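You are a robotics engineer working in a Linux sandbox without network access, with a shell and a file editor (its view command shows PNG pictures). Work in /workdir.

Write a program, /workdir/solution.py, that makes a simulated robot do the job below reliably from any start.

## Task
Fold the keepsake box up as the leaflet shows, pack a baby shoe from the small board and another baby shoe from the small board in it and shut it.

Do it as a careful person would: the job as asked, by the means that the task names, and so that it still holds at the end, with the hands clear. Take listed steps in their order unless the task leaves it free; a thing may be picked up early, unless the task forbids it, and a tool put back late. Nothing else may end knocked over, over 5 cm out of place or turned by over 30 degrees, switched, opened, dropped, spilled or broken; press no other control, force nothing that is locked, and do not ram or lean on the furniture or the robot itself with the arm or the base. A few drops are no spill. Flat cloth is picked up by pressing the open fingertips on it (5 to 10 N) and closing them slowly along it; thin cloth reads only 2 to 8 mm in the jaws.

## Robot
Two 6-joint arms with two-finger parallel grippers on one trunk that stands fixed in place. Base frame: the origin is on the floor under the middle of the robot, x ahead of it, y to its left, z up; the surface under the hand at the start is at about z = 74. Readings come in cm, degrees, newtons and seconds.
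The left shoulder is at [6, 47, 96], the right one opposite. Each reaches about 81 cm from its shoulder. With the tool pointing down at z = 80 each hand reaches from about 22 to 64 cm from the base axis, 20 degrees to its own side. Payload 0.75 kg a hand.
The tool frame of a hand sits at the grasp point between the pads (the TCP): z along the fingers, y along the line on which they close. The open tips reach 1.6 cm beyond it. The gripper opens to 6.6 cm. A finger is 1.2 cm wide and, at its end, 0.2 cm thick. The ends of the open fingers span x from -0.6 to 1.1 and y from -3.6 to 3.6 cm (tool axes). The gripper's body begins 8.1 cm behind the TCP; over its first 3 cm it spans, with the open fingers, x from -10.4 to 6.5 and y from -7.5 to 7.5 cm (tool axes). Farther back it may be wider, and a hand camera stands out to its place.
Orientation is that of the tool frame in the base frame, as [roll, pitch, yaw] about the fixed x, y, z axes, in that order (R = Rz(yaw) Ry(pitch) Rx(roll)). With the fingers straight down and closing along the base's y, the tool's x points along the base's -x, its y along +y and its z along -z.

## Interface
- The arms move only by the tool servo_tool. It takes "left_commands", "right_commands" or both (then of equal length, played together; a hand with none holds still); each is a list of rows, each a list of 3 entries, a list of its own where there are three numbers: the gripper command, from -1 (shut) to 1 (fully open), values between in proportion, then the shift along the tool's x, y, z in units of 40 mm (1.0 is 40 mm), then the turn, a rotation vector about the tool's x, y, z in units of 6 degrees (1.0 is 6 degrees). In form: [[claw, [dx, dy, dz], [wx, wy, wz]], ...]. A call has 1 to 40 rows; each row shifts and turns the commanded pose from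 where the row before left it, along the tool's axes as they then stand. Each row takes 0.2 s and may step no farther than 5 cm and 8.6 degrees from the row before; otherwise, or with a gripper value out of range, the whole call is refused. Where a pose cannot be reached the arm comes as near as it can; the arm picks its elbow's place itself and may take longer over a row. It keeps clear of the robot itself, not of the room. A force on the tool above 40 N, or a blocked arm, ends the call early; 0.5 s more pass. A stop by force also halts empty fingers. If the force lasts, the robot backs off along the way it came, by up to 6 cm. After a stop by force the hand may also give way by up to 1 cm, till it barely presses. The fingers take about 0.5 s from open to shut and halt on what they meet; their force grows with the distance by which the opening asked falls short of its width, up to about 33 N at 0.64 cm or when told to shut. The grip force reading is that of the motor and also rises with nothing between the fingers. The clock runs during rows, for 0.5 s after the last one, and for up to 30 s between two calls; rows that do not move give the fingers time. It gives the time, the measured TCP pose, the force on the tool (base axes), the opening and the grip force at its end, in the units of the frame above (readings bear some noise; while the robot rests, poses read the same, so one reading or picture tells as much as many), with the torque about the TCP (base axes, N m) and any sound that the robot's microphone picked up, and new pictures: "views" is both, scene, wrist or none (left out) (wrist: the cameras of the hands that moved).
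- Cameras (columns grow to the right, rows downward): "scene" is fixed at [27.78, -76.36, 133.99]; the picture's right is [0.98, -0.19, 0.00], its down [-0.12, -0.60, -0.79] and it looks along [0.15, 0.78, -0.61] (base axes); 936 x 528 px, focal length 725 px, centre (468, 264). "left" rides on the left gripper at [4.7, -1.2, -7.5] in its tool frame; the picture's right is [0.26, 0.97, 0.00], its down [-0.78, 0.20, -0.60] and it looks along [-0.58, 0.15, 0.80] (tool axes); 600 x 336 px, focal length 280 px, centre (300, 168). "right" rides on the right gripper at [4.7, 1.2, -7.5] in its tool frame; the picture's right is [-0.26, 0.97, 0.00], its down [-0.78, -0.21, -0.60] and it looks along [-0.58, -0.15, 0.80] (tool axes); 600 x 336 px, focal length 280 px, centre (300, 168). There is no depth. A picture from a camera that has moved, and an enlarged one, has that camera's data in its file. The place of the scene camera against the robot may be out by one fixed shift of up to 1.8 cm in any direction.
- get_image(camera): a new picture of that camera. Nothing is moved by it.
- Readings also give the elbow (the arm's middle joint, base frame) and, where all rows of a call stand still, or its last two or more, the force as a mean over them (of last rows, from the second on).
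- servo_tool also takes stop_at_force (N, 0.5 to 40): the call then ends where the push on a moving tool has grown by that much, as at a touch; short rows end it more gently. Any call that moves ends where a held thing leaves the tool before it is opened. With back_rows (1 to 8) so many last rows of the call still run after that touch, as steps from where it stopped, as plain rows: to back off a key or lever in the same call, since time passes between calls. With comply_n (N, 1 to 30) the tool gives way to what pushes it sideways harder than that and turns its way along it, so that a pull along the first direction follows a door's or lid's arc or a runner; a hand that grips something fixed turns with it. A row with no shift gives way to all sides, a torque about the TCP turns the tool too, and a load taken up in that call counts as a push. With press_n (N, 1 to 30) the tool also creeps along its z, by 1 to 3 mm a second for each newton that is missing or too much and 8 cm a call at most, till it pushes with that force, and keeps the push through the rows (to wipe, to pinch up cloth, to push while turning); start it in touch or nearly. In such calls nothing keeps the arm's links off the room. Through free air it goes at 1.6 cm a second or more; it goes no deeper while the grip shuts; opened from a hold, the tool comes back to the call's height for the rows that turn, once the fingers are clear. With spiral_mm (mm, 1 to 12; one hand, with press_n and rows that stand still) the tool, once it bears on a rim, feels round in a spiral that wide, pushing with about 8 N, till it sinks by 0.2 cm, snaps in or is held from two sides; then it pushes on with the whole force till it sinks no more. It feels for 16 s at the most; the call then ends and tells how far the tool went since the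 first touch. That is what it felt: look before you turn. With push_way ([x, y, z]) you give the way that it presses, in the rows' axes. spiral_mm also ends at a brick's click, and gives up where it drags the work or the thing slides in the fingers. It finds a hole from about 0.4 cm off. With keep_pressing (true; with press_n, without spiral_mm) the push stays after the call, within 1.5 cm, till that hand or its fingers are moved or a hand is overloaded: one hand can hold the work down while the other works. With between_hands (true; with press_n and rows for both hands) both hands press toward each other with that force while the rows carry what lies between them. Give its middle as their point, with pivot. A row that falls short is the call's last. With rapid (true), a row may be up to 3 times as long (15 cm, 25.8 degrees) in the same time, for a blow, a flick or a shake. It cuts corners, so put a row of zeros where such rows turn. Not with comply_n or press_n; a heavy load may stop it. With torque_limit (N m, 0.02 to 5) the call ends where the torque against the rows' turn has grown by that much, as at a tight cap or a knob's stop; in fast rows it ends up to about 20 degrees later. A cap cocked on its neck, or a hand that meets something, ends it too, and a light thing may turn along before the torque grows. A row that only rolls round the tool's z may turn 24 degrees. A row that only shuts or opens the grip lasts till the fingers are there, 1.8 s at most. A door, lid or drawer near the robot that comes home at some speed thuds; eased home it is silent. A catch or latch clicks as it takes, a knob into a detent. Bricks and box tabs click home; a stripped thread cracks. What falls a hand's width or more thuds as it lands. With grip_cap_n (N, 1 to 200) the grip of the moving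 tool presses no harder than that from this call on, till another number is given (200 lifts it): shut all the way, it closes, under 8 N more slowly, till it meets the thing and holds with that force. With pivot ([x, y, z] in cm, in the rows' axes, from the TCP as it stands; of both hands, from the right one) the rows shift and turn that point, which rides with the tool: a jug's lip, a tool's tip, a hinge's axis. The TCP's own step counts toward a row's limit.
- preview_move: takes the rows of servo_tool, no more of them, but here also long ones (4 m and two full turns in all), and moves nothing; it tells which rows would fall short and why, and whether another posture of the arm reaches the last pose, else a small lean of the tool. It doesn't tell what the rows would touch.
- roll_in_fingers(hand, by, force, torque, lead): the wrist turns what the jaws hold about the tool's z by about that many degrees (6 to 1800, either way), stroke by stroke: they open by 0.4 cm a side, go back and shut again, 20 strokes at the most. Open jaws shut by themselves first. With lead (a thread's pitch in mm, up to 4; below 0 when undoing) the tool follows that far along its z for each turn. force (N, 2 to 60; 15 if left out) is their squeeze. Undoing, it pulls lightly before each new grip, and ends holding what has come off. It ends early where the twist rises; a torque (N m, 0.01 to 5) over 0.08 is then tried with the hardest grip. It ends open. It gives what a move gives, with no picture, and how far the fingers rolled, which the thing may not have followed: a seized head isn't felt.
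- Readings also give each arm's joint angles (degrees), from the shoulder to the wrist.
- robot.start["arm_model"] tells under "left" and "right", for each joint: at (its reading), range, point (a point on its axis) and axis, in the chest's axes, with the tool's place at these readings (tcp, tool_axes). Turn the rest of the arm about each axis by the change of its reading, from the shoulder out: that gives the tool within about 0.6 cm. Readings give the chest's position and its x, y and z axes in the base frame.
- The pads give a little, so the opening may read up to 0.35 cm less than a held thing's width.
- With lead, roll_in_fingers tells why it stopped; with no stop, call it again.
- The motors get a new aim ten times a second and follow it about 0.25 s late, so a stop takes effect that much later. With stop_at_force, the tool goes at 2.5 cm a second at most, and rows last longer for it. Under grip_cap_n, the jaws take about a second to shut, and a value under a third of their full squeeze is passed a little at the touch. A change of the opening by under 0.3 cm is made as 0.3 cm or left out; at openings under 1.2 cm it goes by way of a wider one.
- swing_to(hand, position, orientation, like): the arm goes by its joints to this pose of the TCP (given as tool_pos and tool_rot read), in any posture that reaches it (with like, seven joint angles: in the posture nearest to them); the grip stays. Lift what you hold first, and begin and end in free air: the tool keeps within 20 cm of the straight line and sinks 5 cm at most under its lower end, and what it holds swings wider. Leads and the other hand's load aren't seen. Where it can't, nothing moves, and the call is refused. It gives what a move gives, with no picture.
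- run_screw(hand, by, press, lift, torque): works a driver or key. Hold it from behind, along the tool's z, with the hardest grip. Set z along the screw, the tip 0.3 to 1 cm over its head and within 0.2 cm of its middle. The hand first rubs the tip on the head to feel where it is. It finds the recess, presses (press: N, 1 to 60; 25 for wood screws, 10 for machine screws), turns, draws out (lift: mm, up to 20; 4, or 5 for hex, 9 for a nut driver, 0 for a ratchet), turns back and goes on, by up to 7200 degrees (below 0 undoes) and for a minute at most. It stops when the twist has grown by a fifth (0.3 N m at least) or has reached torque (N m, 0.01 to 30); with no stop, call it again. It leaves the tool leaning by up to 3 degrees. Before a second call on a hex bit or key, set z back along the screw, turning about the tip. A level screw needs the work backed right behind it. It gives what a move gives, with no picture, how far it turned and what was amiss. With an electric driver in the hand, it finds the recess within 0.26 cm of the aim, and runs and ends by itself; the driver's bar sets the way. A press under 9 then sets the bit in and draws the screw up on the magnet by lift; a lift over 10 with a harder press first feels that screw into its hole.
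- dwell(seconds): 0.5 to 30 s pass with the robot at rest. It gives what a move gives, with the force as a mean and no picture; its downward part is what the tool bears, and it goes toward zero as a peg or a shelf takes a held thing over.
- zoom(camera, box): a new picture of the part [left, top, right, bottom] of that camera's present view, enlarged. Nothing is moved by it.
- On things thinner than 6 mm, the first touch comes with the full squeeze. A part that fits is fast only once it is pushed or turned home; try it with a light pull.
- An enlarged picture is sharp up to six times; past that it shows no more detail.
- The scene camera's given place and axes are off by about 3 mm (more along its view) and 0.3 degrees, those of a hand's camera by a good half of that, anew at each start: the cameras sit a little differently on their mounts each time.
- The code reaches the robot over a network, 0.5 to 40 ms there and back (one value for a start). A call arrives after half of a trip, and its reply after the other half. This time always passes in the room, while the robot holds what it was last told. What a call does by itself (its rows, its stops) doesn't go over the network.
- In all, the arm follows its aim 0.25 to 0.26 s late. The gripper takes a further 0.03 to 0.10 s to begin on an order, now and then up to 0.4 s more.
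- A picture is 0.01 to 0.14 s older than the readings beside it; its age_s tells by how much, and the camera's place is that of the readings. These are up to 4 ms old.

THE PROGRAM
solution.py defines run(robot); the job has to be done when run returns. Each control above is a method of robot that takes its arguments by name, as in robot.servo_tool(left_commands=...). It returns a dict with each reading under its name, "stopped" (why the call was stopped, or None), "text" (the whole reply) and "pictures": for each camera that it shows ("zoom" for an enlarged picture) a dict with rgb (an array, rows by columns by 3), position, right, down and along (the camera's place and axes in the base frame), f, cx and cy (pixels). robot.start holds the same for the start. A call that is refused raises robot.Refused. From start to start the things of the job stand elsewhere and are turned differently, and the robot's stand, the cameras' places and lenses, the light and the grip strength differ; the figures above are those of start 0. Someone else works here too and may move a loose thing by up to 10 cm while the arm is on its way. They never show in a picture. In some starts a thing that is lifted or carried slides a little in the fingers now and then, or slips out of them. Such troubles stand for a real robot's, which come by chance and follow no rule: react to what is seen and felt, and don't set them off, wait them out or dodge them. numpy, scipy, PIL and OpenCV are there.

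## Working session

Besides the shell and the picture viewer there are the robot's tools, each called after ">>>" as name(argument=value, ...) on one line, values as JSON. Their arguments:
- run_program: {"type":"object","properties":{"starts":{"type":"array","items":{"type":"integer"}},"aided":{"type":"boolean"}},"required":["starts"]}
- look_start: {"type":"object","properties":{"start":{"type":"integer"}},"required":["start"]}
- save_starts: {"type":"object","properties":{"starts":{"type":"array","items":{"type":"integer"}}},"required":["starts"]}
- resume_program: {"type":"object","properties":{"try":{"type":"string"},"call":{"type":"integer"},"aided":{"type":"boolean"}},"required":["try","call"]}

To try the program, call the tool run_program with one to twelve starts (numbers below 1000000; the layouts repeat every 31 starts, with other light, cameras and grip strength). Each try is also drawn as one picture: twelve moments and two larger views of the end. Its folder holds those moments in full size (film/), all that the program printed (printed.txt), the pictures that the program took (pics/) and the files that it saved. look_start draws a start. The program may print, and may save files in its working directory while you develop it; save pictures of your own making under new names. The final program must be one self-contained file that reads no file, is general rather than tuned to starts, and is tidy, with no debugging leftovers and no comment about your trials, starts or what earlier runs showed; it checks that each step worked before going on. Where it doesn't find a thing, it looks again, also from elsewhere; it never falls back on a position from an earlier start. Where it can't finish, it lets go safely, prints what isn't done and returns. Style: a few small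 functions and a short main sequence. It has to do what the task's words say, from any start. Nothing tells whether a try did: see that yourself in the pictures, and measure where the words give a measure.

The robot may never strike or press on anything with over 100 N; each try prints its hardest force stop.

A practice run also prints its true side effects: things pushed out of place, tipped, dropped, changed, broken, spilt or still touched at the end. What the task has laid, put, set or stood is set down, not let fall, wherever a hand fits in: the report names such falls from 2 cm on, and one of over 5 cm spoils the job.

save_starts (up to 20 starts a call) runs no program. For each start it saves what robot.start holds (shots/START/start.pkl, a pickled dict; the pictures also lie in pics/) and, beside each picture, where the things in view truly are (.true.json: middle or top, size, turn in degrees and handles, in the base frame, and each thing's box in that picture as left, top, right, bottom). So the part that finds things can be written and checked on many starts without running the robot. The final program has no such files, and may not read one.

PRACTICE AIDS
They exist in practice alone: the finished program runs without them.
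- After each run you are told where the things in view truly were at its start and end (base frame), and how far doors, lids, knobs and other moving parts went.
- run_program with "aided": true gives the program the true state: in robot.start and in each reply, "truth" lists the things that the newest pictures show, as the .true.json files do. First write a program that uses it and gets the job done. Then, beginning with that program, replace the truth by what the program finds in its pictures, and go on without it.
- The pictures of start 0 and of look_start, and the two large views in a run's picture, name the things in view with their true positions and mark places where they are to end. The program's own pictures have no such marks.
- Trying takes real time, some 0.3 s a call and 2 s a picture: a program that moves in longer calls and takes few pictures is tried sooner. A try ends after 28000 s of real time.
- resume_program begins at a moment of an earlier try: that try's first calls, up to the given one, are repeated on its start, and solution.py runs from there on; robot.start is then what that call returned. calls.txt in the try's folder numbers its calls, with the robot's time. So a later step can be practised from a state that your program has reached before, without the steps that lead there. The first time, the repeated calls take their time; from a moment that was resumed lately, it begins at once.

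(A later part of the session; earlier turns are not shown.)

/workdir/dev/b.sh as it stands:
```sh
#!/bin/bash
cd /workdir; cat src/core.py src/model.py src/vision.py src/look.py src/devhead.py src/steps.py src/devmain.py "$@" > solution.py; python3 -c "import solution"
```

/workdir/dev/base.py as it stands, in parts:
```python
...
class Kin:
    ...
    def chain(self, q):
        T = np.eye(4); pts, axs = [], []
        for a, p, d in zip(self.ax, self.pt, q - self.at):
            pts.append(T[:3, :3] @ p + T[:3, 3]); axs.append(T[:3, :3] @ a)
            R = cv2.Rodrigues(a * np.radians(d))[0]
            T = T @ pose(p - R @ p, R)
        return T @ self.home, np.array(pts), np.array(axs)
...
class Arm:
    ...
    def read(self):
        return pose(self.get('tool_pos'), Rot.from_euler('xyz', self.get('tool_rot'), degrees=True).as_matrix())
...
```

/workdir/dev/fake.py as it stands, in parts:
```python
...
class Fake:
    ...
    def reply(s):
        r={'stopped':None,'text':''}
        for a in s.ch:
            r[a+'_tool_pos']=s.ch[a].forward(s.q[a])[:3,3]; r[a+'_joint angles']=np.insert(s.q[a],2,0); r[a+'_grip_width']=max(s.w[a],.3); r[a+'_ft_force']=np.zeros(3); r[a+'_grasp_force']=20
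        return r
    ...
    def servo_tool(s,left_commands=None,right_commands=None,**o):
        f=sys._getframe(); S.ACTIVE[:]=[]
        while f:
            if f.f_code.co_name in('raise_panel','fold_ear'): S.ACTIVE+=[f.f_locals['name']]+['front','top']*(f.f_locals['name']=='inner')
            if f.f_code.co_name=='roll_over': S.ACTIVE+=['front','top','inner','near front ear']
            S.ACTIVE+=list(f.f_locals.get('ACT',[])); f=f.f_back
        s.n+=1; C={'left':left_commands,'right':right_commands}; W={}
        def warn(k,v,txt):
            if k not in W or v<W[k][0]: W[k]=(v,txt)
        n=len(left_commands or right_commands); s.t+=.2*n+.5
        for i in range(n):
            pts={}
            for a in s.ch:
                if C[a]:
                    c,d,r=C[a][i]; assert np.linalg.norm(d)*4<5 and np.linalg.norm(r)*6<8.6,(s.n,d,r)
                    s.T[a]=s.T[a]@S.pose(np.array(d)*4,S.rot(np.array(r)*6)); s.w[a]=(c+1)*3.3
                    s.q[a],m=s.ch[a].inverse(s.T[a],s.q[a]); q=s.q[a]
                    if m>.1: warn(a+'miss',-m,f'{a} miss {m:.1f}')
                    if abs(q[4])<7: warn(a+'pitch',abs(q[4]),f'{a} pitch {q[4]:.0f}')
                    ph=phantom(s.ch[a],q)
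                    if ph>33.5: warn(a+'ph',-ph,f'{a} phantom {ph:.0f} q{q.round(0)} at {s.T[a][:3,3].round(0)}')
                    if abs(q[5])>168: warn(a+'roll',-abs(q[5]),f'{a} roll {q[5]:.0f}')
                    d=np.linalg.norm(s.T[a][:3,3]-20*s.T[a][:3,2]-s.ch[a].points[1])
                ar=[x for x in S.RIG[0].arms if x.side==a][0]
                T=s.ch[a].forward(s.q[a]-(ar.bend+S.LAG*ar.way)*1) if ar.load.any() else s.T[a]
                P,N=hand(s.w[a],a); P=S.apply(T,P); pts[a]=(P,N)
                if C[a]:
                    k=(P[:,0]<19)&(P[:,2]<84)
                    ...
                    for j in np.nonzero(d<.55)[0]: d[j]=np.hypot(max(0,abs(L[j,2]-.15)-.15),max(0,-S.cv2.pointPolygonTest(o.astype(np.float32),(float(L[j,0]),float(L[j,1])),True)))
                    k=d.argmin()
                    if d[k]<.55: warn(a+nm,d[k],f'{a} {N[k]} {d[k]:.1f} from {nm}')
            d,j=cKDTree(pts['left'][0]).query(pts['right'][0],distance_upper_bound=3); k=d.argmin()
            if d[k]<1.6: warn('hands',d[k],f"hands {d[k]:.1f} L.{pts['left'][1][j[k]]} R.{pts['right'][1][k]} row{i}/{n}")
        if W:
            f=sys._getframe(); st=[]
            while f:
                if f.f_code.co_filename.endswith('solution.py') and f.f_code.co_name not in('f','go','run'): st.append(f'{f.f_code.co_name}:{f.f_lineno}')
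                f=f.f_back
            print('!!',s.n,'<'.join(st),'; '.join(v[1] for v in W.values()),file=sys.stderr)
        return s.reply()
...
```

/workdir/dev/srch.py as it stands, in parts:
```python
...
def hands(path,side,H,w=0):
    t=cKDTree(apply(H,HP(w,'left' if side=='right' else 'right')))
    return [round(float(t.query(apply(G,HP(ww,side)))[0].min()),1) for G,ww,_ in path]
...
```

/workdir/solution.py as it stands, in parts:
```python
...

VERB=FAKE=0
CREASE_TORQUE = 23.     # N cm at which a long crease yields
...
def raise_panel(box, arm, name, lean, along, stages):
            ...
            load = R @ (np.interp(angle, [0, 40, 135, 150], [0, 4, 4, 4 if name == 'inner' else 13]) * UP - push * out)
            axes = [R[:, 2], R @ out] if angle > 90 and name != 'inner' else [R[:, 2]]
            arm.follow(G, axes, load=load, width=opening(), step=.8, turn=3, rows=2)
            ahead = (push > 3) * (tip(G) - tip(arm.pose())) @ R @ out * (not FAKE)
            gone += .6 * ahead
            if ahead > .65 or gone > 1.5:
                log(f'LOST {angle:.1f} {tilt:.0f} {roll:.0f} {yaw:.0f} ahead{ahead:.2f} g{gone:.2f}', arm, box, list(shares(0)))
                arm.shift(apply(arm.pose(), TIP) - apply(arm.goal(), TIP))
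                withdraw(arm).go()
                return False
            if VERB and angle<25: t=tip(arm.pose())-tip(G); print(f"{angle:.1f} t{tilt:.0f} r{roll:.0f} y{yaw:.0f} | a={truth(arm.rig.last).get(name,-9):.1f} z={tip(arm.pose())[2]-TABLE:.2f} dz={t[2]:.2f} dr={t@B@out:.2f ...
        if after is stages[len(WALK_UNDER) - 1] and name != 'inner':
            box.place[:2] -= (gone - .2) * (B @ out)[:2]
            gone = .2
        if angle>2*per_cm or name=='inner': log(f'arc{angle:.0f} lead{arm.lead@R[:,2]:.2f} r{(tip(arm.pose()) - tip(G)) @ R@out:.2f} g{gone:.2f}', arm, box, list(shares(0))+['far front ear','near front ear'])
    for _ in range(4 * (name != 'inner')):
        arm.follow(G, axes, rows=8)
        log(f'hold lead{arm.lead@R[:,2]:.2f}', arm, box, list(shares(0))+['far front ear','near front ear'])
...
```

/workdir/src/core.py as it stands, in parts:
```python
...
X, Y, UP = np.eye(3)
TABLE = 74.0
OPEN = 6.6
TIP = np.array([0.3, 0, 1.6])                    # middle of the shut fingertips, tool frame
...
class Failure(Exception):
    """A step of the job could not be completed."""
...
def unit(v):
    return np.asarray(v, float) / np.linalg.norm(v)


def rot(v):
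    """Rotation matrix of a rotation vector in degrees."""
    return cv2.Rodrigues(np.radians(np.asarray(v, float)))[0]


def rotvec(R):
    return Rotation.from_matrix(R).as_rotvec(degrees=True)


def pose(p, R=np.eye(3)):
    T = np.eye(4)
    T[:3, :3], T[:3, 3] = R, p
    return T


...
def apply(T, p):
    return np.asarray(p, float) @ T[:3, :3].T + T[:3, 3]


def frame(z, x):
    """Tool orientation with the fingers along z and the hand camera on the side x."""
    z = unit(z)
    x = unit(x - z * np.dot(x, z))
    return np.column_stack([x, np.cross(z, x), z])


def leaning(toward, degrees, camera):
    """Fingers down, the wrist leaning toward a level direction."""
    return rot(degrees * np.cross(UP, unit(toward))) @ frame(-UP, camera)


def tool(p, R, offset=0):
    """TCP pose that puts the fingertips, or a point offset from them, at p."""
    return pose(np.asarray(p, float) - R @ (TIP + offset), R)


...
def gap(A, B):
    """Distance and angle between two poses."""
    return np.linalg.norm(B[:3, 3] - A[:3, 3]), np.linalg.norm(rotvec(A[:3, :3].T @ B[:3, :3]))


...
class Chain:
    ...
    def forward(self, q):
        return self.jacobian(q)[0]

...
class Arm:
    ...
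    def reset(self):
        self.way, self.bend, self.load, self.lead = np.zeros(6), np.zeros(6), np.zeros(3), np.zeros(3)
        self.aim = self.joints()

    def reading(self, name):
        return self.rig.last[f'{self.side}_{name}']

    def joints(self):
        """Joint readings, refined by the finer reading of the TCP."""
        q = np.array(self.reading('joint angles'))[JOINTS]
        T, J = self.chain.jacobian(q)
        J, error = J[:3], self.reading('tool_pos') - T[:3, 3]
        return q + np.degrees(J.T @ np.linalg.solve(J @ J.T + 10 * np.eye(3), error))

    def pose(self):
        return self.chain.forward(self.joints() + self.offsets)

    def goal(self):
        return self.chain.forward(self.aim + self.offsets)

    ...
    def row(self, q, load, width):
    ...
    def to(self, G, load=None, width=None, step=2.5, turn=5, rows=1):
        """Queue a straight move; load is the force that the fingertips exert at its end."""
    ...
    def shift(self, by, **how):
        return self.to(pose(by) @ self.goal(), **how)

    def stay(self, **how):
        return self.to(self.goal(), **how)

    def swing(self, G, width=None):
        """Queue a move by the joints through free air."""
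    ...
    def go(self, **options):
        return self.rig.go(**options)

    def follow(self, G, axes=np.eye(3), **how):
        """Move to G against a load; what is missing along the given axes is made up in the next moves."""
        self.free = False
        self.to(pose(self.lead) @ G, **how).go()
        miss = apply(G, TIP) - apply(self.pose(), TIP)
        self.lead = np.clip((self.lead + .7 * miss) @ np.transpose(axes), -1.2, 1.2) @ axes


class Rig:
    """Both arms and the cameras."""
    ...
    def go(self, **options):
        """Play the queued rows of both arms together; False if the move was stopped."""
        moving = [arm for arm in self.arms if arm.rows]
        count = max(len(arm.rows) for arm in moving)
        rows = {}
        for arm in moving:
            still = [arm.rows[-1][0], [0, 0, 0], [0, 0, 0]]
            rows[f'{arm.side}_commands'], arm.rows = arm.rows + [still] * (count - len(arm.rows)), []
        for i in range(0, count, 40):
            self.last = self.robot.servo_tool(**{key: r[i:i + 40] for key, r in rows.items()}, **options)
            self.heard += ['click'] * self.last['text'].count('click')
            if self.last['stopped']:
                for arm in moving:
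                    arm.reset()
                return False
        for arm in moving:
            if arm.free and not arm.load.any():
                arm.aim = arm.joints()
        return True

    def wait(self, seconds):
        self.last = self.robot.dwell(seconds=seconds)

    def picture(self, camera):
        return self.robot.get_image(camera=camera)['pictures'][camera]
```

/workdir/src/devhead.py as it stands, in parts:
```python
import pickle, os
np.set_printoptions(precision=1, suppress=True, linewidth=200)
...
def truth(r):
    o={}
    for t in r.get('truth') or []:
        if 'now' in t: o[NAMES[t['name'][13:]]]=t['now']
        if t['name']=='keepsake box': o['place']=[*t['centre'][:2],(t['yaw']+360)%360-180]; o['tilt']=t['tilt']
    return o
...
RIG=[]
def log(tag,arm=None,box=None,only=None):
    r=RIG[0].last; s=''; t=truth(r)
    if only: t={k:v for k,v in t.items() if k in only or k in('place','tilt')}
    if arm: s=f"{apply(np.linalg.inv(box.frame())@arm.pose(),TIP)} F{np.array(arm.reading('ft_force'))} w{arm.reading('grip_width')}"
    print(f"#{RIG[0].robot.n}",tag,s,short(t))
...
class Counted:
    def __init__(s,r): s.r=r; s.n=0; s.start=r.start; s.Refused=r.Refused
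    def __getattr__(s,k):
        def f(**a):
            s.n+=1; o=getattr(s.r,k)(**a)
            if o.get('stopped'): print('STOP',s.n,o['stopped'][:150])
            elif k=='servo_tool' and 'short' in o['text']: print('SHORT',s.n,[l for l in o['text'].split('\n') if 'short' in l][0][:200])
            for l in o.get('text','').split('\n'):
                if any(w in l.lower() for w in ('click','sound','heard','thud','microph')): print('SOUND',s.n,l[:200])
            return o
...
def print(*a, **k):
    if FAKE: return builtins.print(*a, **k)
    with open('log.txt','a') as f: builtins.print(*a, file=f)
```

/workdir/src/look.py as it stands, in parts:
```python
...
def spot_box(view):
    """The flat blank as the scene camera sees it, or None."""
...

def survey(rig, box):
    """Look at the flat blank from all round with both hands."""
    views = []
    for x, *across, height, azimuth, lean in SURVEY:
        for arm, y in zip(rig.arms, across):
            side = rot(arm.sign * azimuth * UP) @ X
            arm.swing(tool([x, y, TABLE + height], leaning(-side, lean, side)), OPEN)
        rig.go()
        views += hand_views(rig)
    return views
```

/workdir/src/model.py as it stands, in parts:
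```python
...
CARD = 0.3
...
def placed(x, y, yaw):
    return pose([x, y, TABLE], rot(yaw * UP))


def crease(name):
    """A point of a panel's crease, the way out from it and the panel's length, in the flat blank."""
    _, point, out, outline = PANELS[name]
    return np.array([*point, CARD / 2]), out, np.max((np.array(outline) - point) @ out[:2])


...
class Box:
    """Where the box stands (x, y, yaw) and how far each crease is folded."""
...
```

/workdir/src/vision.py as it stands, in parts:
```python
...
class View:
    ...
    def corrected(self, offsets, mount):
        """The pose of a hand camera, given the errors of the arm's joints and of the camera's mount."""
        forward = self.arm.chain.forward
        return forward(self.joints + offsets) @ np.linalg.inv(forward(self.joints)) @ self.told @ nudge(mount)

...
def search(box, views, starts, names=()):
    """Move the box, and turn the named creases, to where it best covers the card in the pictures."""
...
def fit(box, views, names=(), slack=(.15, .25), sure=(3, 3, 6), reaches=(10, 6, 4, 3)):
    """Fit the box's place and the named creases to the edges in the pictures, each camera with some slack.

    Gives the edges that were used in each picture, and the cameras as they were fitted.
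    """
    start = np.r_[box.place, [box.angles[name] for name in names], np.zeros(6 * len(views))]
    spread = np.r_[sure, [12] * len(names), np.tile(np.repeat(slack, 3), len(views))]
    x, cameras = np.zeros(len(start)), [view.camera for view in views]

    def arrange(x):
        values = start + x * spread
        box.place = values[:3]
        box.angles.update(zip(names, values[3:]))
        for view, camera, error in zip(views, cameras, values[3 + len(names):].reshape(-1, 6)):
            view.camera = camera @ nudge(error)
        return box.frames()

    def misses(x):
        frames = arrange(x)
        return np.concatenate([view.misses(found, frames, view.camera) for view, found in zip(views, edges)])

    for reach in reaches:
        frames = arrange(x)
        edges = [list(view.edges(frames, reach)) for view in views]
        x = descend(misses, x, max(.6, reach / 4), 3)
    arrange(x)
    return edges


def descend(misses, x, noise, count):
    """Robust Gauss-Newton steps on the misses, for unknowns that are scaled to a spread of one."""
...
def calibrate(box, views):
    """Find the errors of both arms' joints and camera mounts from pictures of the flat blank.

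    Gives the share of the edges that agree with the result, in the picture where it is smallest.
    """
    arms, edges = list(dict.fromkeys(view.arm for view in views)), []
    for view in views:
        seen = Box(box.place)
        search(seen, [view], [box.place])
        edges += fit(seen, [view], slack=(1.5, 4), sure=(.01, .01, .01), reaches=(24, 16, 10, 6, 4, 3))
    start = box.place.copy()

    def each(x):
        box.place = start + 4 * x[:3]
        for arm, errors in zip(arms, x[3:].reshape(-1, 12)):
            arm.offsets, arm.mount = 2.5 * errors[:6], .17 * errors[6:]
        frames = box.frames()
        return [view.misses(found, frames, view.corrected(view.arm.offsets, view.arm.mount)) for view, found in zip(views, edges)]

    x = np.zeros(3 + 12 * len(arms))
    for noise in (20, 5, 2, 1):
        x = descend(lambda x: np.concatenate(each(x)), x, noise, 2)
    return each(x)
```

```bash
cd /workdir; cp src/steps.py dev/steps_ctx6.py; python3 - <<'E'
p='src/core.py'; s=open(p).read()
s=s.replace('''        """Play the queued rows of both arms together; False if the move was stopped."""''','''        """Play the queued rows of both arms together."""''')
s=s.replace('''                    arm.reset()
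                return False
''','''                    arm.reset()
                raise Failure(f"a move was stopped: {self.last['stopped']}")
''')
s=s.replace('''                arm.aim = arm.joints()
        return True
''','''                arm.aim = arm.joints()
''')
open(p,'w').write(s)
p='src/vision.py'; s=open(p).read()
s=s.replace('''    Gives the edges that were used in each picture, and the cameras as they were fitted.
''','''    Gives the edges that were used in each picture.
''')
s=s.replace("Gives the share of the edges that agree with the result, in the picture where it is smallest.","Gives the misses, in pixels, that remain.")
s=s.replace("return [view.misses(found, frames, view.corrected(view.arm.offsets, view.arm.mount)) for view, found in zip(views, edges)]","return np.concatenate([view.misses(found, frames, view.corrected(view.arm.offsets, view.arm.mount))\n                               for view, found in zip(views, edges)])")
s=s.replace("def each(x):","def misses(x):").replace("descend(lambda x: np.concatenate(each(x)), x, noise, 2)","descend(misses, x, noise, 2)").replace("return each(x)","return misses(x)")
open(p,'w').write(s)
p='src/look.py'; s=open(p).read()
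s=s.replace("def survey(rig, box):","def survey(rig):")
s+='''

def find_box(rig):
    """Find the flat blank, and calibrate the arms on it."""
    view = View(rig.start['pictures']['scene'])
    for _ in range(4):
        box, views = spot_box(view), survey(rig)
        box = box or spot_box(views[0]) or spot_box(views[1])
        if box:
            misses = calibrate(box, views)
            for arm in rig.arms:
                arm.reset()
            note('calibrated', len(misses), np.mean(np.abs(misses) < 2), box.place, *[arm.offsets for arm in rig.arms])
            if len(misses) > 400 and np.mean(np.abs(misses) < 2) > .8:
                return box
        view = View(rig.picture('scene'))
    raise Failure('the flat box was not found')


def park(arm, box):
    """Queue a move to the arm's own side, from where its camera overlooks the box."""
    x, y, _ = box.place
    y = np.clip(y + 24, 14, 30) if arm.side == 'left' else np.clip(y - 33, -40, -26)
    return arm.swing(tool([np.clip(x - 1, 30, 42), y, TABLE + 21], frame(-UP, arm.sign * Y)), OPEN)


def look(rig, box, *names):
    """Measure where the box stands and how far the named creases are folded."""
    views = hand_views(rig)
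    search(box, views, [[*box.place, *(box.angles[name] for name in names)]], names)
    edges = fit(box, views, names)
    return views, edges
'''
open(p,'w').write(s)
E
cat > src/devmain.py <<'E'
def note(*a): print(f'#{RIG[0].robot.n}',*[round(x,2) if isinstance(x,float) else x for x in a])
_View=View
class View(_View):
    def __init__(s,picture,arm=None):
        _View.__init__(s,picture,arm)
        s.raw=dict(picture,rgb=cv2.imencode('.jpg',picture['rgb'],[1,97])[1])
def keep(name,views,**k):
    pickle.dump(dict(k,views=[(v.raw,getattr(v,'arm',None) and v.arm.side,getattr(v,'joints',None)) for v in views],cal={a.side:(a.offsets,a.mount) for a in RIG[0].arms},start={k:v for k,v in RIG[0].start.items() if k!='pictures'}),open(name+'.pkl','wb'))
_hv=hand_views
def hand_views(rig): return [] if FAKE else _hv(rig)
_look=look
def look(rig,box,*names):
    if FAKE: return
    pred=(box.place.copy(),dict(box.angles)); out=views,edges=_look(rig,box,*names); t=rig.robot.known
    keep(f'look{rig.robot.n:04d}',views,pred=pred,truth=dict(t),names=names,got=(box.place.copy(),dict(box.angles)))
    note('look',sys._getframe(1).f_code.co_name,[sum(len(e[1]) for e in E) for E in edges],box.place,'moved',box.place-pred[0],'err',box.place-t.get('place',box.place),*[f"{n}:{pred[1][n]:.0f}>{box.angles[n]:.0f}({t.get(n,-1):.0f})" for n in names],*[f"!{n}:{a:.0f}({t[n]:.0f})" for n,a in box.angles.items() if n in t and n not in names and abs(a-t[n])>6])
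    return out
_find=find_box
def find_box(rig):
    box=spot_box(View(rig.start['pictures']['scene'])) if FAKE else _find(rig)
    RIG.append(box); return box
def setup(robot,angles=None,place=None):
    """Fresh start, or a resume with the calibration and state that the earlier try saved."""
    global FAKE
    robot=Counted(robot); resumed='scene' not in robot.start.get('pictures',{}) or robot.start['t']>0
    if resumed:
        D=pickle.load(open(open('/workdir/tmp/resume.txt').read().strip(),'rb'))
        robot.start=dict(D['start'],**robot.start); robot.n=int(open('/workdir/tmp/resume.txt').read().strip()[-8:-4])
    rig=Rig(robot); RIG[:]=[rig]
    if resumed:
        for a in rig.arms: a.offsets,a.mount=D['cal'][a.side]
        box=Box(D['got'][0]); box.angles.update(D['got'][1]); RIG.append(box); robot.known.update(D['truth'])
    else:
        box=find_box(rig)
        if FAKE and angles: box.angles.update(angles); box.place=np.array(place,float)
    return rig,box
E
python3 - <<'E'
p='/workdir/src/devhead.py'; s=open(p).read()
s=s.replace("import pickle, os","import pickle, os, sys\nVERB=FAKE=0")
s=s.replace("s.Refused=r.Refused","s.Refused=r.Refused; s.known={}")
s=s.replace("o=getattr(s.r,k)(**a)","o=getattr(s.r,k)(**a); s.known.update(truth(o))")
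open(p,'w').write(s)
E
cat > src/steps.py <<'E'
# ---------------------------------------------------------------- basic moves

def between(stages):
    """The moves that lead through a table of stages, whose last column counts them."""
    return [row[:-1] for a, b in zip(stages, stages[1:]) for row in np.linspace(a, b, b[-1] + 1)[1:]]


def hover(arm, G, width, height=8):
    """Queue a move to a place above the pose G."""
    return arm.swing(pose(height * UP) @ G, width)


def approach(rig, box, arm, target, width, height=8):
    """Hover over the pose that target() gives, and follow the box if it is no longer there."""
    for _ in range(4):
        G = target()
        hover(arm, G, width, height).go()
        if all(each.free for each in rig.arms):
            look(rig, box)
        if gap(G, target())[0] < 1.5:
            return target()
    raise Failure('the box does not stay in place')


def withdraw(arm, height=8):
    """Queue a move off the work, straight up."""
    arm.shift(apply(arm.pose(), TIP) - apply(arm.goal(), TIP), load=0)
    arm.free, arm.lead = True, np.zeros(3)
    return arm.shift(height * UP, step=1.5)


def stand_back(rig, box, *names):
    """Take both hands off the work and look at it."""
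    for arm in rig.arms:
        if not arm.free:
            withdraw(arm)
        park(arm, box)
    rig.go()
    look(rig, box, *names)


def press(arm, G, force):
    """Queue a gentle landing at the pose G that ends with the given push."""
    arm.free = False
    arm.to(pose(1.5 * UP) @ G, step=2).to(pose(.1 * UP) @ G, step=.5)
    return arm.stay(load=-force * UP, rows=3)


def touching(arm, p):
    """Pose of the shut fingertips at p, leaning toward the shoulder as far as the reach demands."""
    home = (arm.chain.points[1] - p) * [1, 1, 0]
    lean = np.degrees(np.arcsin(np.clip((np.linalg.norm(home) - 46) / 22, 0, .7)))
    return tool(p, leaning(home, lean, home))


def hold(rig, box, arm, spot, lean=None, force=13):
    """Press the shut fingertips on a spot of the flat card; with a lean, they leave room for the other hand."""
    def target():
        B = box.frame()
        p, side = apply(B, [*spot, CARD]), arm.sign * B[:3, 1]
        return touching(arm, p) if lean is None else tool(p, leaning(side, lean, -side))
    press(arm, approach(rig, box, arm, target, 0), force).go()


def drag(rig, box, place, front=11, back=-19):
    """Slide the flat box to a place (x, y, yaw) under the fingertips of both hands."""
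    for _ in range(4):
        if np.all(np.abs(box.place - place) < [.8, 1.2, 3.5]):
            return
        B = placed(*(box.place + place) / 2)
        spots = {arm: (np.clip(36 - apply(B, [0, v, 0])[0], -4, 4), v) for arm, v in zip(rig.arms, (front, back))}
        for arm, spot in spots.items():
            hold(rig, box, arm, spot, force=10)
        start, change = box.place, place - box.place
        count = int(max(np.linalg.norm(change[:2]) / 3, abs(change[2]) / 8)) + 1
        for s in [*np.arange(1, count + 1) / count, 1]:
            box.place = start + s * change
            goals = {arm: apply(box.frame(), [*spot, CARD + .1]) for arm, spot in spots.items()}
            for arm, p in goals.items():
                arm.to(touching(arm, p + arm.lead), rows=4)
            rig.go()
            for arm, p in goals.items():
                arm.lead = arm.lead + np.clip(p - apply(arm.pose(), TIP), -1, 1) * [1, 1, 0]
        stand_back(rig, box)
    raise Failure('the box does not slide into place')


def carry(rig, box, place):
    """Take the near wall in the right hand's jaws and slide the box to a place."""
    arm, ACT = rig.right, ['near wall']
    grip = tool([-8.15, 0, 3.5], leaning(-Y, 20, Y))
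    for _ in range(3):
        if np.all(np.abs(box.place - place) < [1.2, 1.5, 4.5]):
            return
        G = approach(rig, box, arm, lambda: box.frame() @ grip, 4.5, 6)
        arm.free = False
        arm.to(G, step=1.5).stay(width=0, rows=6)
        box.place = np.array(place, float)
        arm.to(box.frame() @ grip, step=2, turn=3).stay(rows=2).go()
        arm.stay(width=4, rows=4).go()
        stand_back(rig, box)
    raise Failure('the box does not slide into place')


def insist(rig, box, action, done, what):
    """Repeat an action until the pictures show that it has worked."""
    for count in range(5):
        try:
            action(count)
        except Failure as trouble:
            note('TROUBLE', trouble)
            for arm in rig.arms:
                arm.rows = []
                arm.reset()
        if done():
            return
    raise Failure(what)


# ---------------------------------------------------------------- folding

# Stages of raising a panel: its angle; tilt, roll and yaw of the hand; push toward the crease; how far
# the fingertip is in from the edge and along it; and the number of moves.
WALK_UNDER = [(0, 4, 0, 11, 8, 0, 0, 0), (.6, 4, 0, 11, 8, 0, 0, 1), (1.15, 4, 24, 11, 8, 0, 0, 5),
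              (1.15, 10, 24, -9, 8, 0, 0, 2), (1.15, 10, 4, -9, 8, 0, 0, 4), (1.15, 10, 4, 11, 8, 0, 0, 2),
              (1.15, 14, 24, 11, 8, 0, 0, 4), (2.6, 14, 24, 0, 8, 0, 0, 2)]
LIFT = [(21, 17, 18, 0, 6, 0, 0, 4), (35, 17, 18, 0, 5, 0, 0, 2)]
SWING_UP = LIFT + [(55, 15, 20, 0, 2, .4, 0, 2), (90, 3, 24, 0, 0, 1, 1.2, 3)]
FLAP_UP = LIFT + [(55, 19, 14, 0, 2, .4, 0, 2), (95, 22, 8, 0, 0, 1, 0, 3)]
CURL_UP = [(15, 22, 16, 0, 5, 0, 0, 3), (40, 38, 12, 0, 2, .5, 0, 4), (100, 25, 8, 0, 0, 1, -4, 7), (178, 25, 0, 0, 0, 1, -4.5, 8)]
FRONT = ('front', 'top', 'inner')


def springback(angle):
    """The angle at which a crease comes to rest after it was bent to the given one."""
    return max(0, .66 * angle - 10)


def curled(angle):
    """How a bend of the inner wall's edge is shared among the three creases of the front."""
    front = np.interp(angle, [0, 40, 100, 116, 150, 180], [0, 25, 85, 91, 91, 84])
    inner = np.interp(angle, [0, 40, 100, 116], [0, 7, 7, 12])
    return dict(front=front, top=angle - front - inner, inner=inner)


def raise_panel(box, arm, name, lean, along, stages):
    """Walk one fingertip under the edge of a panel that lies on the table, and swing the panel up.

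    The corners of the fingertip lift the cut edge in turn by friction, while the hand rolls toward `lean`
    and back, until the finger is under the card.
    """
    point, out, span = crease(name)
    edge = point + span * out + along * lean - CARD / 2 * UP
    B = box.frame()[:3, :3]
    upright = frame(-UP, -lean)
    outer = upright.T @ out / 2
    shares = curled if name == 'inner' else lambda angle: {name: angle}
    per_cm = 1 / (1 + .63 * (name == 'inner')) * 5.5 / span
    drop = gone = 0
    before = dict(box.angles)

    def opening():
        return np.interp(box.angles[name], [50, 110], [OPEN, 3 if name == 'flap' else OPEN])

    def tip(T):
        return apply(T, TIP + opening() * outer) - abs(T[2, 0]) / 2 * UP

    def hand(angle, tilt, roll, yaw, inset, aside=0):
        box.angles.update(shares(angle))
        p = apply(box.frame(name), edge - inset * out + aside * lean) + (drop + max(0, angle - 90) / 400) * UP
        R = B @ rot(yaw * np.cross(lean, out)) @ rot(tilt * np.cross(UP, out)) @ rot(roll * np.cross(UP, lean)) @ upright
        return pose(p - tip(pose(0, R)), R)

    start = sum(before[panel] for panel in shares(0))
    walk = [(angle * per_cm, *rest) for angle, *rest in WALK_UNDER]
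    moves = between(walk + stages)
    if start < 4:
        G = hand(0, 4, 0, 11, -1)
        press(hover(arm, G, OPEN), G, 1.5).go(); log('down', arm, box, [name])
        drop = tip(arm.pose())[2] - TABLE
        arm.to(hand(0, 4, 0, 11, 0), load=-2 * B @ out, step=.3).stay(load=-8 * B @ out, rows=3).go(); log('push', arm, box, list(shares(0)))
    else:
        moves = [[*move[:4], 0, max(move[5], .8), move[6]] for move in moves if move[0] > max(2, start - 20)]
        G = hand(*moves[0][:4], -1.5, moves[0][6])
        hover(arm, G, opening()).to(G, step=1.5).go()
    for angle, tilt, roll, yaw, push, inset, aside in moves:
        G = hand(angle, tilt, roll, yaw, inset + gone * min(1, push / 4), aside)
        R = box.frame(name)[:3, :3]
        load = R @ (np.interp(angle, [0, 40, 135, 150], [0, 4, 4, 4 if name == 'inner' else 13]) * UP - push * out)
        axes = [R[:, 2], R @ out] if angle > 90 and name != 'inner' else [R[:, 2]]
        arm.follow(G, axes, load=load, width=opening(), step=.8, turn=3, rows=2)
        ahead = (push > 3) * (tip(G) - tip(arm.pose())) @ R @ out * (not FAKE)
        gone += .6 * ahead
        if ahead > .65 or gone > 1.5:
            log(f'LOST {angle:.1f} {tilt:.0f} {roll:.0f} {yaw:.0f} ahead{ahead:.2f} g{gone:.2f}', arm, box, list(shares(0)))
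            box.angles.update(before)
            raise Failure(f'the finger slipped off the {name}')
        if VERB and angle<25: t=tip(arm.pose())-tip(G); print(f"{angle:.1f} t{tilt:.0f} r{roll:.0f} y{yaw:.0f} | a={truth(arm.rig.last).get(name,-9):.1f} z={tip(arm.pose())[2]-TABLE:.2f} dz={t[2]:.2f} dr={t@B@out:.2f} da={t@B@lean:.2f} g={gone:.2f} lead={arm.lead[2]:.2f} rot{rotvec(arm.pose()[:3,:3]@G[:3,:3].T)} F{np.array(arm.reading('ft_force'))}")
        if np.isclose(angle, walk[-1][0]) and name != 'inner':
            log(f'walked g{gone:.2f}', arm, box, [name])
            box.place[:2] -= (gone - .2) * (B @ out)[:2]
            gone = .2
    for _ in range(4 * (name != 'inner')):
        arm.follow(G, axes, rows=8)
    log(f'peak{angle:.0f} lead{arm.lead@R[:,2]:.2f} miss{(tip(arm.pose())-tip(G))@R[:,2]:.2f}', arm, box, list(shares(0)))
    peaks = shares(angle)
    for angle in np.linspace(angle, springback(angle) - 10 - 30 * (name == 'inner'), 7)[1:]:
        arm.to(hand(angle, tilt, roll, 0, np.clip(angle / 60 - .7, 0, 1), aside), load=0, width=opening(), step=1.2)
    arm.go()
    box.angles.update({panel: springback(peak) for panel, peak in peaks.items()})


def fold_wall(rig, box, side):
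    left, right = rig.arms
    name = f'{side} wall'
    arm, other, place, spot = (right, left, [35, -9, 0], (0, 1.5)) if side == 'far' else (left, right, [40.5, -8.2, -12], (1, -2))

    def action(count):
        drag(rig, box, place)
        hold(rig, box, other, spot, 30)
        look(rig, box)
        peak = 153 + 6 * (box.angles[name] > 60)
        raise_panel(box, arm, name, arm.sign * Y, 2, SWING_UP + [(peak, 6, 26, 0, 0, 1, 2, 7)])

    def done():
        stand_back(rig, box, name)
        return box.angles[name] > 83

    insist(rig, box, action, done, f'the {name} is not up')


def turn_ear(box, arm, side, end, peak):
    """Take an ear in the jaws from above and turn it in about its crease."""
    s, e = (1 if side == 'far' else -1), (1 if end == 'front' else -1)
    name, wall = f'{side} {end} ear', f'{side} wall'
    spot = np.array([s * 11.1, e * 11.5, CARD / 2])
    start = box.angles[name]
    grip = tool(spot, frame(-s * X + .1 * (s + e > 0) * Y, s * e * Y))
    jaws = box.frame(name) @ grip
    hover(arm, jaws, OPEN, 6).to(jaws, step=1.5).go(); log('around', arm, box, [name, wall])
    arm.free = False
    arm.stay(width=0, rows=8).stay(rows=2).go(); log('clamp', arm, box, [name, wall])
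    for angle in np.linspace(start, peak, 20)[1:]:
        arm.to(box.frame(name, angle) @ grip, turn=8)
    arm.go(); arm.rig.wait(7); log(f'peak{peak:.0f}', arm, box, [name, wall])
    for angle in np.linspace(peak, springback(peak), 10)[1:]:
        arm.to(box.frame(name, angle) @ grip, turn=8)
    arm.stay(width=4, rows=3).go(); log('open', arm, box, [name, wall])
    box.angles[name] = springback(peak)


def fold_ear(rig, box, side, end):
    left, right = rig.arms
    name = f'{side} {end} ear'
    arm, other, spot = {'near back ear': (right, left, (0, 12)), 'near front ear': (left, right, (0, -12)),
                        'far front ear': (right, left, (-3, 18)), 'far back ear': (right, left, (-2, 12))}[name]

    def action(count):
        drag(rig, box, [38, -4.5, 0] if side == 'near' else [33.5, -15.5, 0], 16)
        hold(rig, box, other, spot, 14)
        look(rig, box)
        turn_ear(box, arm, side, end, 155)

    def done():
        stand_back(rig, box, f'{side} wall')
        return True

    insist(rig, box, action, done, f'the {name} is not folded in')


ALL=['front', 'top', 'inner','far wall','near wall','far front ear','near front ear','tilt']


def roll_over(rig, box):
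    """Turn the top of the front wall in over the ears and pinch it until its tabs click into the floor."""
    arm, B = rig.left, box.frame()
    outward = B[:3, 1]

    def jaws(front, top, inner, spot, backed, clear=0):
        box.angles.update(front=front, top=top, inner=inner)
        inside = apply(box.frame('inner'), [-4, spot, -clear])
        behind = apply(box.frame('front'), [-4, 8 + min(4, inside[2] - TABLE - np.interp(inner, [10, 60], [1, 0])), -.15])
        outside = backed * behind + (1 - backed) * (inside + 5.4 * outward - 3.6 * UP)
        across = unit(outside - inside)
        R = rot(-np.interp(front + top + inner, [150, 230], [0, 10]) * across) @ frame(np.cross(across, B[:3, 0]), -B[:3, 0])
        return dict(G=tool((outside + inside) / 2, R), width=np.linalg.norm(outside - inside))

    found = [box.angles[name] for name in FRONT]
    first = jaws(*found, 18.6, 0, 1.5)
    hover(arm, first['G'], first['width'], 5).to(**first, step=1.5).go(); log('over', arm, box, ALL)
    stages = [  # angles of the three creases, spot on the inner wall, share of the outer finger, push inward and down, moves
        (*found, 18.6, 0, 0, 0, 0), (70, 60, 5, 18.6, 0, 2, 1, 2), (80, 75, 8, 18.6, 0, 3, 2, 2), (82, 85, 10, 18.6, 1, 3, 4, 2),
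        (90, 88, 10, 18.6, 1, 4, 5, 2), (90, 95, 40, 18.8, 1, 2, 5, 3), (90, 97, 60, 19.2, 1, 0, 6, 3)]
    for *where, inward, down in between(stages):
        arm.follow(**jaws(*where), load=-inward * outward - down * UP, step=.7, turn=3)
        log(f'roll{np.array(where)} lead{arm.lead}', arm, box, ALL)
    rig.heard = []
    G = tool(apply(B, [-4, 7.8, 1.1]), arm.goal()[:3, :3])
    for twist in (0, 0, 4, -4, 0):
        arm.to(G @ pose(0, rot(twist * UP)), width=0, load=6 * outward + 3 * UP, rows=6).go(); log('pinch', arm, box, ALL)
        if arm.reading('grip_width') < 1.15 and not twist:
            break
    arm.stay(load=0, rows=3).go(grip_cap_n=7); log('light', arm, box, ALL)
    for down in (6, 10, 14, 18):
        if 'click' in rig.heard or apply(arm.pose(), TIP)[2] < TABLE + .5:
            break
        arm.stay(load=-down * UP, rows=4).go(); log('down', arm, box, ALL)
    arm.stay(width=4, load=0, rows=3).go(grip_cap_n=200); log('open', arm, box, ALL)
    box.angles.update(front=90, top=81, inner=99)


def fold_front(rig, box):
    left, right = rig.arms

    def steady():
        drag(rig, box, [35, -8.5, 0], 16)
        hold(rig, box, right, (0, -2), 18)
        look(rig, box)

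    def curl(count):
        steady()
        raise_panel(box, left, 'inner', X, 1, CURL_UP)

    def is_curled():
        stand_back(rig, box, 'front', 'top')
        return box.angles['front'] > 30 or FAKE

    def latch(count):
        hold(rig, box, right, (0, -2), 18)
        look(rig, box)
        roll_over(rig, box)

    def is_latched():
        stand_back(rig, box)
        return True

    insist(rig, box, curl, is_curled, 'the front wall is not up')
    insist(rig, box, latch, is_latched, 'the front wall is not locked')


def fold_lid_edge(rig, box, name):
    left, right = rig.arms
    wing = SWING_UP + [(160, 6, 26, 0, 0, 1, 1.5, 7)]
    place, lean, stages, least = {'far wing': ([33, 7, 0], -Y, wing, 86), 'near wing': ([32.5, 5.4, 21], -Y, wing, 86),
                                  'flap': ([32, 6.5, 8], X, FLAP_UP, 42)}[name]

    def action(count):
        carry(rig, box, place)
        hold(rig, box, left, (0, -18), 33, force=16)
        look(rig, box)
        raise_panel(box, right, name, lean, -.5, stages)

    def done():
        stand_back(rig, box, name)
        return box.angles[name] > least

    insist(rig, box, action, done, f'the {name} is not up')


def fold_tray(rig, box):
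    for side in ('far', 'near'):
        fold_wall(rig, box, side)
    note('STAGE sides')
    for side, end in (('near', 'back'), ('near', 'front'), ('far', 'front'), ('far', 'back')):
        fold_ear(rig, box, side, end)
    note('STAGE ears')
    fold_front(rig, box)
    note('STAGE front')
E
cat > src/m1.py <<'E'
def run(robot):
    rig,box=setup(robot)
    stand_back(rig,box)
    fold_tray(rig,box)
    for name in ('far wing','near wing','flap'): fold_lid_edge(rig,box,name)
    note('STAGE edges')
E
sed -i "s/in('raise_panel','fold_ear')/in('raise_panel','turn_ear')/" dev/fake.py; sed -i 's/^VERB=FAKE=0$//' src/steps.py
dev/b.sh src/m1.py; python3 dev/fake.py 0 2>&1 | cut -c1-250
```

```text
!! 57 raise_panel:838<action:852<insist:738<fold_wall:858<fold_tray:991 right finger1 0.0 from far back ear
!! 58 stand_back:667<done:855<insist:744<fold_wall:858<fold_tray:991 right finger1 0.0 from far wall; right finger1 0.3 from far back ear; left body z 75.5
!! 71 raise_panel:810<action:852<insist:738<fold_wall:858<fold_tray:991 left rail near stand x=18.6 z=80.8
!! 114 raise_panel:838<action:852<insist:738<fold_wall:858<fold_tray:991 left finger1 0.0 from near front ear
!! 129 turn_ear:874<action:891<insist:738<fold_ear:897<fold_tray:994 right finger1 0.3 from near wall
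!! 137 turn_ear:874<action:891<insist:738<fold_ear:897<fold_tray:994 left finger-1 0.3 from near wall
!! 153 turn_ear:869<action:891<insist:738<fold_ear:897<fold_tray:994 hands 1.2 L.cam R.rail row34/35
!! 154 turn_ear:871<action:891<insist:738<fold_ear:897<fold_tray:994 hands 1.2 L.cam R.rail row0/10
!! 155 turn_ear:874<action:891<insist:738<fold_ear:897<fold_tray:994 hands 1.6 L.cam R.cam row14/37; right finger-1 0.0 from far wall
!! 156 turn_ear:877<action:891<insist:738<fold_ear:897<fold_tray:994 right finger-1 0.1 from far wall
!! 163 turn_ear:874<action:891<insist:738<fold_ear:897<fold_tray:994 right finger1 0.0 from far wall
!! 164 turn_ear:877<action:891<insist:738<fold_ear:897<fold_tray:994 right finger1 0.2 from far wall
!! 179 raise_panel:810<curl:951<insist:738<fold_front:966<fold_tray:996 left finger1 in shoe zone y=17.5 z=76.0
!! 197 follow:215<raise_panel:820<curl:951<insist:738<fold_front:966<fold_tray:996 left rail in shoe zone y=18.5 z=78.9
!! 198 follow:215<raise_panel:820<curl:951<insist:738<fold_front:966<fold_tray:996 left rail in shoe zone y=18.3 z=79.0
!! 215 follow:215<raise_panel:820<curl:951<insist:738<fold_front:966<fold_tray:996 hands 1.5 L.finger-1 R.cam row1/2
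!! 216 follow:215<raise_panel:820<curl:951<insist:738<fold_front:966<fold_tray:996 hands 1.5 L.finger-1 R.cam row0/2
!! 217 follow:215<raise_panel:820<curl:951<insist:738<fold_front:966<fold_tray:996 hands 1.5 L.finger-1 R.cam row1/2
!! 218 follow:215<raise_panel:820<curl:951<insist:738<fold_front:966<fold_tray:996 hands 1.2 L.finger-1 R.cam row1/2
!! 219 follow:215<raise_panel:820<curl:951<insist:738<fold_front:966<fold_tray:996 hands 0.8 L.finger-1 R.finger-1 row1/2
!! 220 follow:215<raise_panel:820<curl:951<insist:738<fold_front:966<fold_tray:996 hands 0.5 L.finger-1 R.finger-1 row1/2
!! 221 follow:215<raise_panel:820<curl:951<insist:738<fold_front:966<fold_tray:996 hands 0.3 L.finger-1 R.finger-1 row1/2
!! 222 raise_panel:838<curl:951<insist:738<fold_front:966<fold_tray:996 hands 0.3 L.finger-1 R.finger-1 row0/13
!! 223 stand_back:667<is_curled:954<insist:744<fold_front:966<fold_tray:996 right finger1 0.0 from far back ear; right finger-1 0.0 from near back ear
!! 236 follow:215<roll_over:924<latch:960<insist:738<fold_front:967<fold_tray:996 hands 1.6 L.finger-1 R.cam row1/2
!! 237 follow:215<roll_over:924<latch:960<insist:738<fold_front:967<fold_tray:996 hands 1.6 L.finger-1 R.cam row0/2
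!! 246 stand_back:667<is_latched:963<insist:744<fold_front:967<fold_tray:996 left finger1 0.0 from front; left finger1 0.1 from top; left finger1 0.3 from inner; left finger1 0.3 from near front ear; right finger1 0.0 from far back ear; right finger-
!! 249 carry:728<action:977<insist:738<fold_lid_edge:986 right finger1 0.0 from near back ear
!! 267 follow:215<raise_panel:820<action:980<insist:738<fold_lid_edge:986 hands 1.5 L.cam R.rail row1/2
!! 268 follow:215<raise_panel:820<action:980<insist:738<fold_lid_edge:986 hands 1.4 L.cam R.rail row0/4
!! 299 stand_back:667<done:983<insist:744<fold_lid_edge:986 left body z 73.9; left rail 0.0 from far back ear; left rail 0.0 from near back ear; left rail 0.0 from near wall
!! 352 stand_back:667<done:983<insist:744<fold_lid_edge:986 left body z 73.6; left rail 0.0 from far wall; left mount 0.0 from far back ear; left rail 0.0 from near back ear; right finger-1 0.0 from near wing
!! 398 stand_back:667<done:983<insist:744<fold_lid_edge:986 left body z 73.8; left rail 0.0 from far back ear; left rail 0.0 from near back ear; left rail 0.3 from far wall; left rail 0.5 from near wall; right finger-1 0.0 from flap
calls 399 time 822.0999999999973 #403 STAGE edges
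```

```bash
cd /workdir; python3 - <<'E'
p='dev/fake.py'; s=open(p).read()
s=s.replace("""            r[a+'_tool_pos']=s.ch[a].forward(s.q[a])[:3,3]; r[a+'_joint angles']=np.insert(s.q[a],2,0);""","""            q=s.q[a]
            if S.RIG and s.n:
                ar=getattr(S.RIG[0],a); q=q-(ar.bend+(S.LAG+[0,.008*q[1],0,0,0,0])*ar.way)
            r[a+'_tool_pos']=s.ch[a].forward(q)[:3,3]; r[a+'_joint angles']=np.insert(q,2,0);""")
s=s.replace("not in('f','go','run')","not in('f','go','run','insist','action','follow','fold_tray','done')")
open(p,'w').write(s)
p='src/steps.py'; s=open(p).read()
s=s.replace("""    arm.go()
    box.angles.update({panel""","""    withdraw(arm).go()
    box.angles.update({panel""")
s=s.replace("""    box.angles[name] = springback(peak)
""","""    box.angles[name] = springback(peak)
    withdraw(arm, 6).go()
""")
s=s.replace("""    box.angles.update(front=90, top=81, inner=99)
""","""    box.angles.update(front=90, top=81, inner=99)
    withdraw(arm, 7).go()
""")
s=s.replace("(0, -2), 18","(1.2, -3.2), 20")
open(p,'w').write(s)
E
dev/b.sh src/m1.py; python3 dev/fake.py 0 2>&1 | cut -c1-200
```

```text
!! 129 turn_ear:874<fold_ear:898 right finger1 0.0 from near wall
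!! 130 turn_ear:877<fold_ear:898 right finger1 0.1 from near wall
!! 138 turn_ear:874<fold_ear:898 left finger-1 0.0 from near wall
!! 139 turn_ear:877<fold_ear:898 left finger-1 0.1 from near wall
!! 157 turn_ear:874<fold_ear:898 right finger-1 0.0 from far wall
!! 158 turn_ear:877<fold_ear:898 right finger-1 0.0 from far wall
!! 166 turn_ear:874<fold_ear:898 right finger1 0.0 from far wall
!! 167 turn_ear:877<fold_ear:898 right finger1 0.3 from far wall
!! 181 hold:691<steady:948<curl:952<fold_front:968 right finger1 0.0 from far back ear; right finger-1 0.5 from near back ear
!! 183 raise_panel:810<curl:953<fold_front:968 left finger1 in shoe zone y=17.6 z=77.3
!! 227 stand_back:667<is_curled:956<fold_front:968 right finger1 0.0 from far back ear; right finger-1 0.4 from near back ear
!! 230 hold:691<latch:960<fold_front:969 right finger1 0.0 from far back ear; right finger-1 0.5 from near back ear
!! 245 roll_over:925<latch:962<fold_front:969 left finger-1 0.5 from near wall
!! 246 roll_over:930<latch:962<fold_front:969 left finger-1 0.0 from near wall
!! 247 roll_over:933<latch:962<fold_front:969 left finger-1 0.4 from near wall
!! 248 roll_over:937<latch:962<fold_front:969 left finger-1 0.5 from near wall
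!! 249 roll_over:937<latch:962<fold_front:969 left finger-1 0.5 from near wall
!! 250 roll_over:937<latch:962<fold_front:969 left finger-1 0.5 from near wall
!! 251 roll_over:937<latch:962<fold_front:969 left finger-1 0.5 from near wall
!! 252 roll_over:938<latch:962<fold_front:969 left finger-1 0.0 from near wall
!! 254 stand_back:667<is_latched:965<fold_front:969 right finger1 0.0 from far back ear; right finger-1 0.4 from near back ear
!! 257 carry:728<fold_lid_edge:988 right finger1 0.0 from near back ear
!! 307 stand_back:667<fold_lid_edge:988 left mount 0.4 from far back ear; left mount 0.1 from near back ear
!! 314 hold:691<fold_lid_edge:988 left phantom 34 q[ 59.  60.  59.  11.  30. 161.] at [ 38. -10.  75.]
!! 360 stand_back:667<fold_lid_edge:988 left mount 0.2 from far back ear; left mount 0.3 from near back ear
!! 364 carry:729<fold_lid_edge:988 right finger-1 near stand x=18.9 z=82.8
!! 365 stand_back:667<carry:730<fold_lid_edge:988 right finger-1 near stand x=18.9 z=82.8
!! 406 stand_back:667<fold_lid_edge:988 left mount 0.4 from far back ear; left mount 0.3 from near back ear
calls 407 time 846.0999999999971 #411 STAGE edges
```

```bash
cd /workdir; sed -i 's/(1.2, -3.2), 20/(2.6, -2.1), 19/' src/steps.py; dev/b.sh src/m1.py; python3 dev/fake.py 0 2>&1 | cut -c1-200 | grep -E "fold_front" | grep -v "near wall$"
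cat > src/x7.py <<'E'
def run(robot):
    rig,box=setup(robot)
    stand_back(rig,box); drag(rig,box,[35,-9,0])
E
dev/b.sh src/x7.py; for n in $(seq 0 30); do python3 dev/fake.py $n 2>&1 | cut -c1-170 | grep -v "^calls" | sed "s/^/$n /" | head -3; done
```

```text
!! 183 raise_panel:810<curl:953<fold_front:968 left finger1 in shoe zone y=17.6 z=77.3
!! 222 raise_panel:820<curl:953<fold_front:968 hands 1.2 L.finger-1 R.rail row1/2
!! 223 raise_panel:820<curl:953<fold_front:968 hands 0.7 L.finger-1 R.rail row1/2
!! 224 raise_panel:820<curl:953<fold_front:968 hands 0.5 L.finger-1 R.rail row0/2
!! 225 raise_panel:820<curl:953<fold_front:968 hands 0.6 L.finger-1 R.rail row0/2
!! 226 raise_panel:838<curl:953<fold_front:968 hands 0.5 L.finger-1 R.rail row18/25
3 !! 1 stand_back:667 right phantom 39 q[56. 39. 46.  0. 96. 50.] at [36. -3. 98.]
3 !! 3 hold:691<drag:702 left finger1 in shoe zone y=21.7 z=74.2
3 !! 6 drag:710 left finger1 in shoe zone y=19.6 z=74.2
11 !! 3 hold:691<drag:702 left pitch 4
11 !! 6 drag:710 left pitch 7
13 !! 3 hold:691<drag:702 left pitch -0; left phantom 331 q[50. 50. 89.  0. -0. -0.] at [44.  1. 73.]
13 !! 6 drag:710 left pitch 2
23 !! 1 stand_back:667 right phantom 40 q[ 53.  34.  45.  -0. 102.  47.] at [ 37.  -6. 104.]
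26 !! 3 hold:691<drag:702 left finger1 in shoe zone y=18.3 z=77.4
26 !! 6 drag:710 left finger1 in shoe zone y=17.9 z=78.1
30 !! 1 stand_back:667 right phantom 36 q[ 61.  31.  48.   0. 102.  55.] at [ 30.  -3. 104.]
```

```bash
cd /workdir; python3 - <<'E'
p='src/steps.py'; s=open(p).read()
s=s.replace("""    lean = np.degrees(np.arcsin(np.clip((np.linalg.norm(home) - 46) / 22, 0, .7)))
    return tool(p, leaning(home, lean, home))""","""    return tool(p, leaning(home, np.interp(np.linalg.norm(home), [46, 54, 64], [0, 20, 31]), home))""")
s=s.replace("""        return np.interp(box.angles[name], [50, 110], [OPEN, 3 if name == 'flap' else OPEN])
""","""        return np.interp(sum(box.angles[panel] for panel in shares(0)), *NARROWING.get(name, ([0], [OPEN])))
""")
s=s.replace("""FRONT = ('front', 'top', 'inner')
""","""NARROWING = {'flap': ([50, 110], [OPEN, 3]), 'inner': ([110, 165], [OPEN, 4])}     # angles, and the opening at each
FRONT = ('front', 'top', 'inner')
""")
s=s.replace("(2.6, -2.1), 19","(2.4, -2.3), 20")
open(p,'w').write(s)
E
dev/b.sh src/m1.py; python3 dev/fake.py 0 2>&1 | cut -c1-200 | grep -vE "(near|far) wall$|back ear$"
dev/b.sh src/x7.py; for n in $(seq 0 30); do python3 dev/fake.py $n 2>&1 | cut -c1-170 | grep -vE "^calls|shoe|! 1 " | sed "s/^/$n /" | head -3; done; dev/b.sh src/m1.py;  python3 dev/fake.py 0 2>&1 | grep -E "fold_front" | grep ear | cut -c1-150
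```

```text
!! 183 raise_panel:810<curl:953<fold_front:968 left finger1 in shoe zone y=17.6 z=77.3
!! 314 hold:690<fold_lid_edge:988 left phantom 34 q[ 59.  60.  59.  11.  30. 161.] at [ 38. -10.  75.]
!! 364 carry:728<fold_lid_edge:988 right finger-1 near stand x=18.9 z=82.8
!! 365 stand_back:667<carry:729<fold_lid_edge:988 right finger-1 near stand x=18.9 z=82.8
calls 407 time 845.8999999999971 #411 STAGE edges
!! 181 hold:690<steady:948<curl:952<fold_front:968 right finger1 0.5 from far back ear
!! 227 stand_back:667<is_curled:956<fold_front:968 right finger1 0.5 from far back ear
!! 230 hold:690<latch:960<fold_front:969 right finger1 0.5 from far back ear
!! 245 roll_over:925<latch:962<fold_front:969 left finger-1 0.5 from near wall
!! 246 roll_over:930<latch:962<fold_front:969 left finger-1 0.0 from near wall
!! 247 roll_over:933<latch:962<fold_front:969 left finger-1 0.4 from near wall
!! 248 roll_over:937<latch:962<fold_front:969 left finger-1 0.5 from near wall
!! 249 roll_over:937<latch:962<fold_front:969 left finger-1 0.5 from near wall
!! 250 roll_over:937<latch:962<fold_front:969 left finger-1 0.5 from near wall
!! 251 roll_over:937<latch:962<fold_front:969 left finger-1 0.5 from near wall
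!! 252 roll_over:938<latch:962<fold_front:969 left finger-1 0.0 from near wall
!! 254 stand_back:667<is_latched:965<fold_front:969 right finger1 0.5 from far back ear
```

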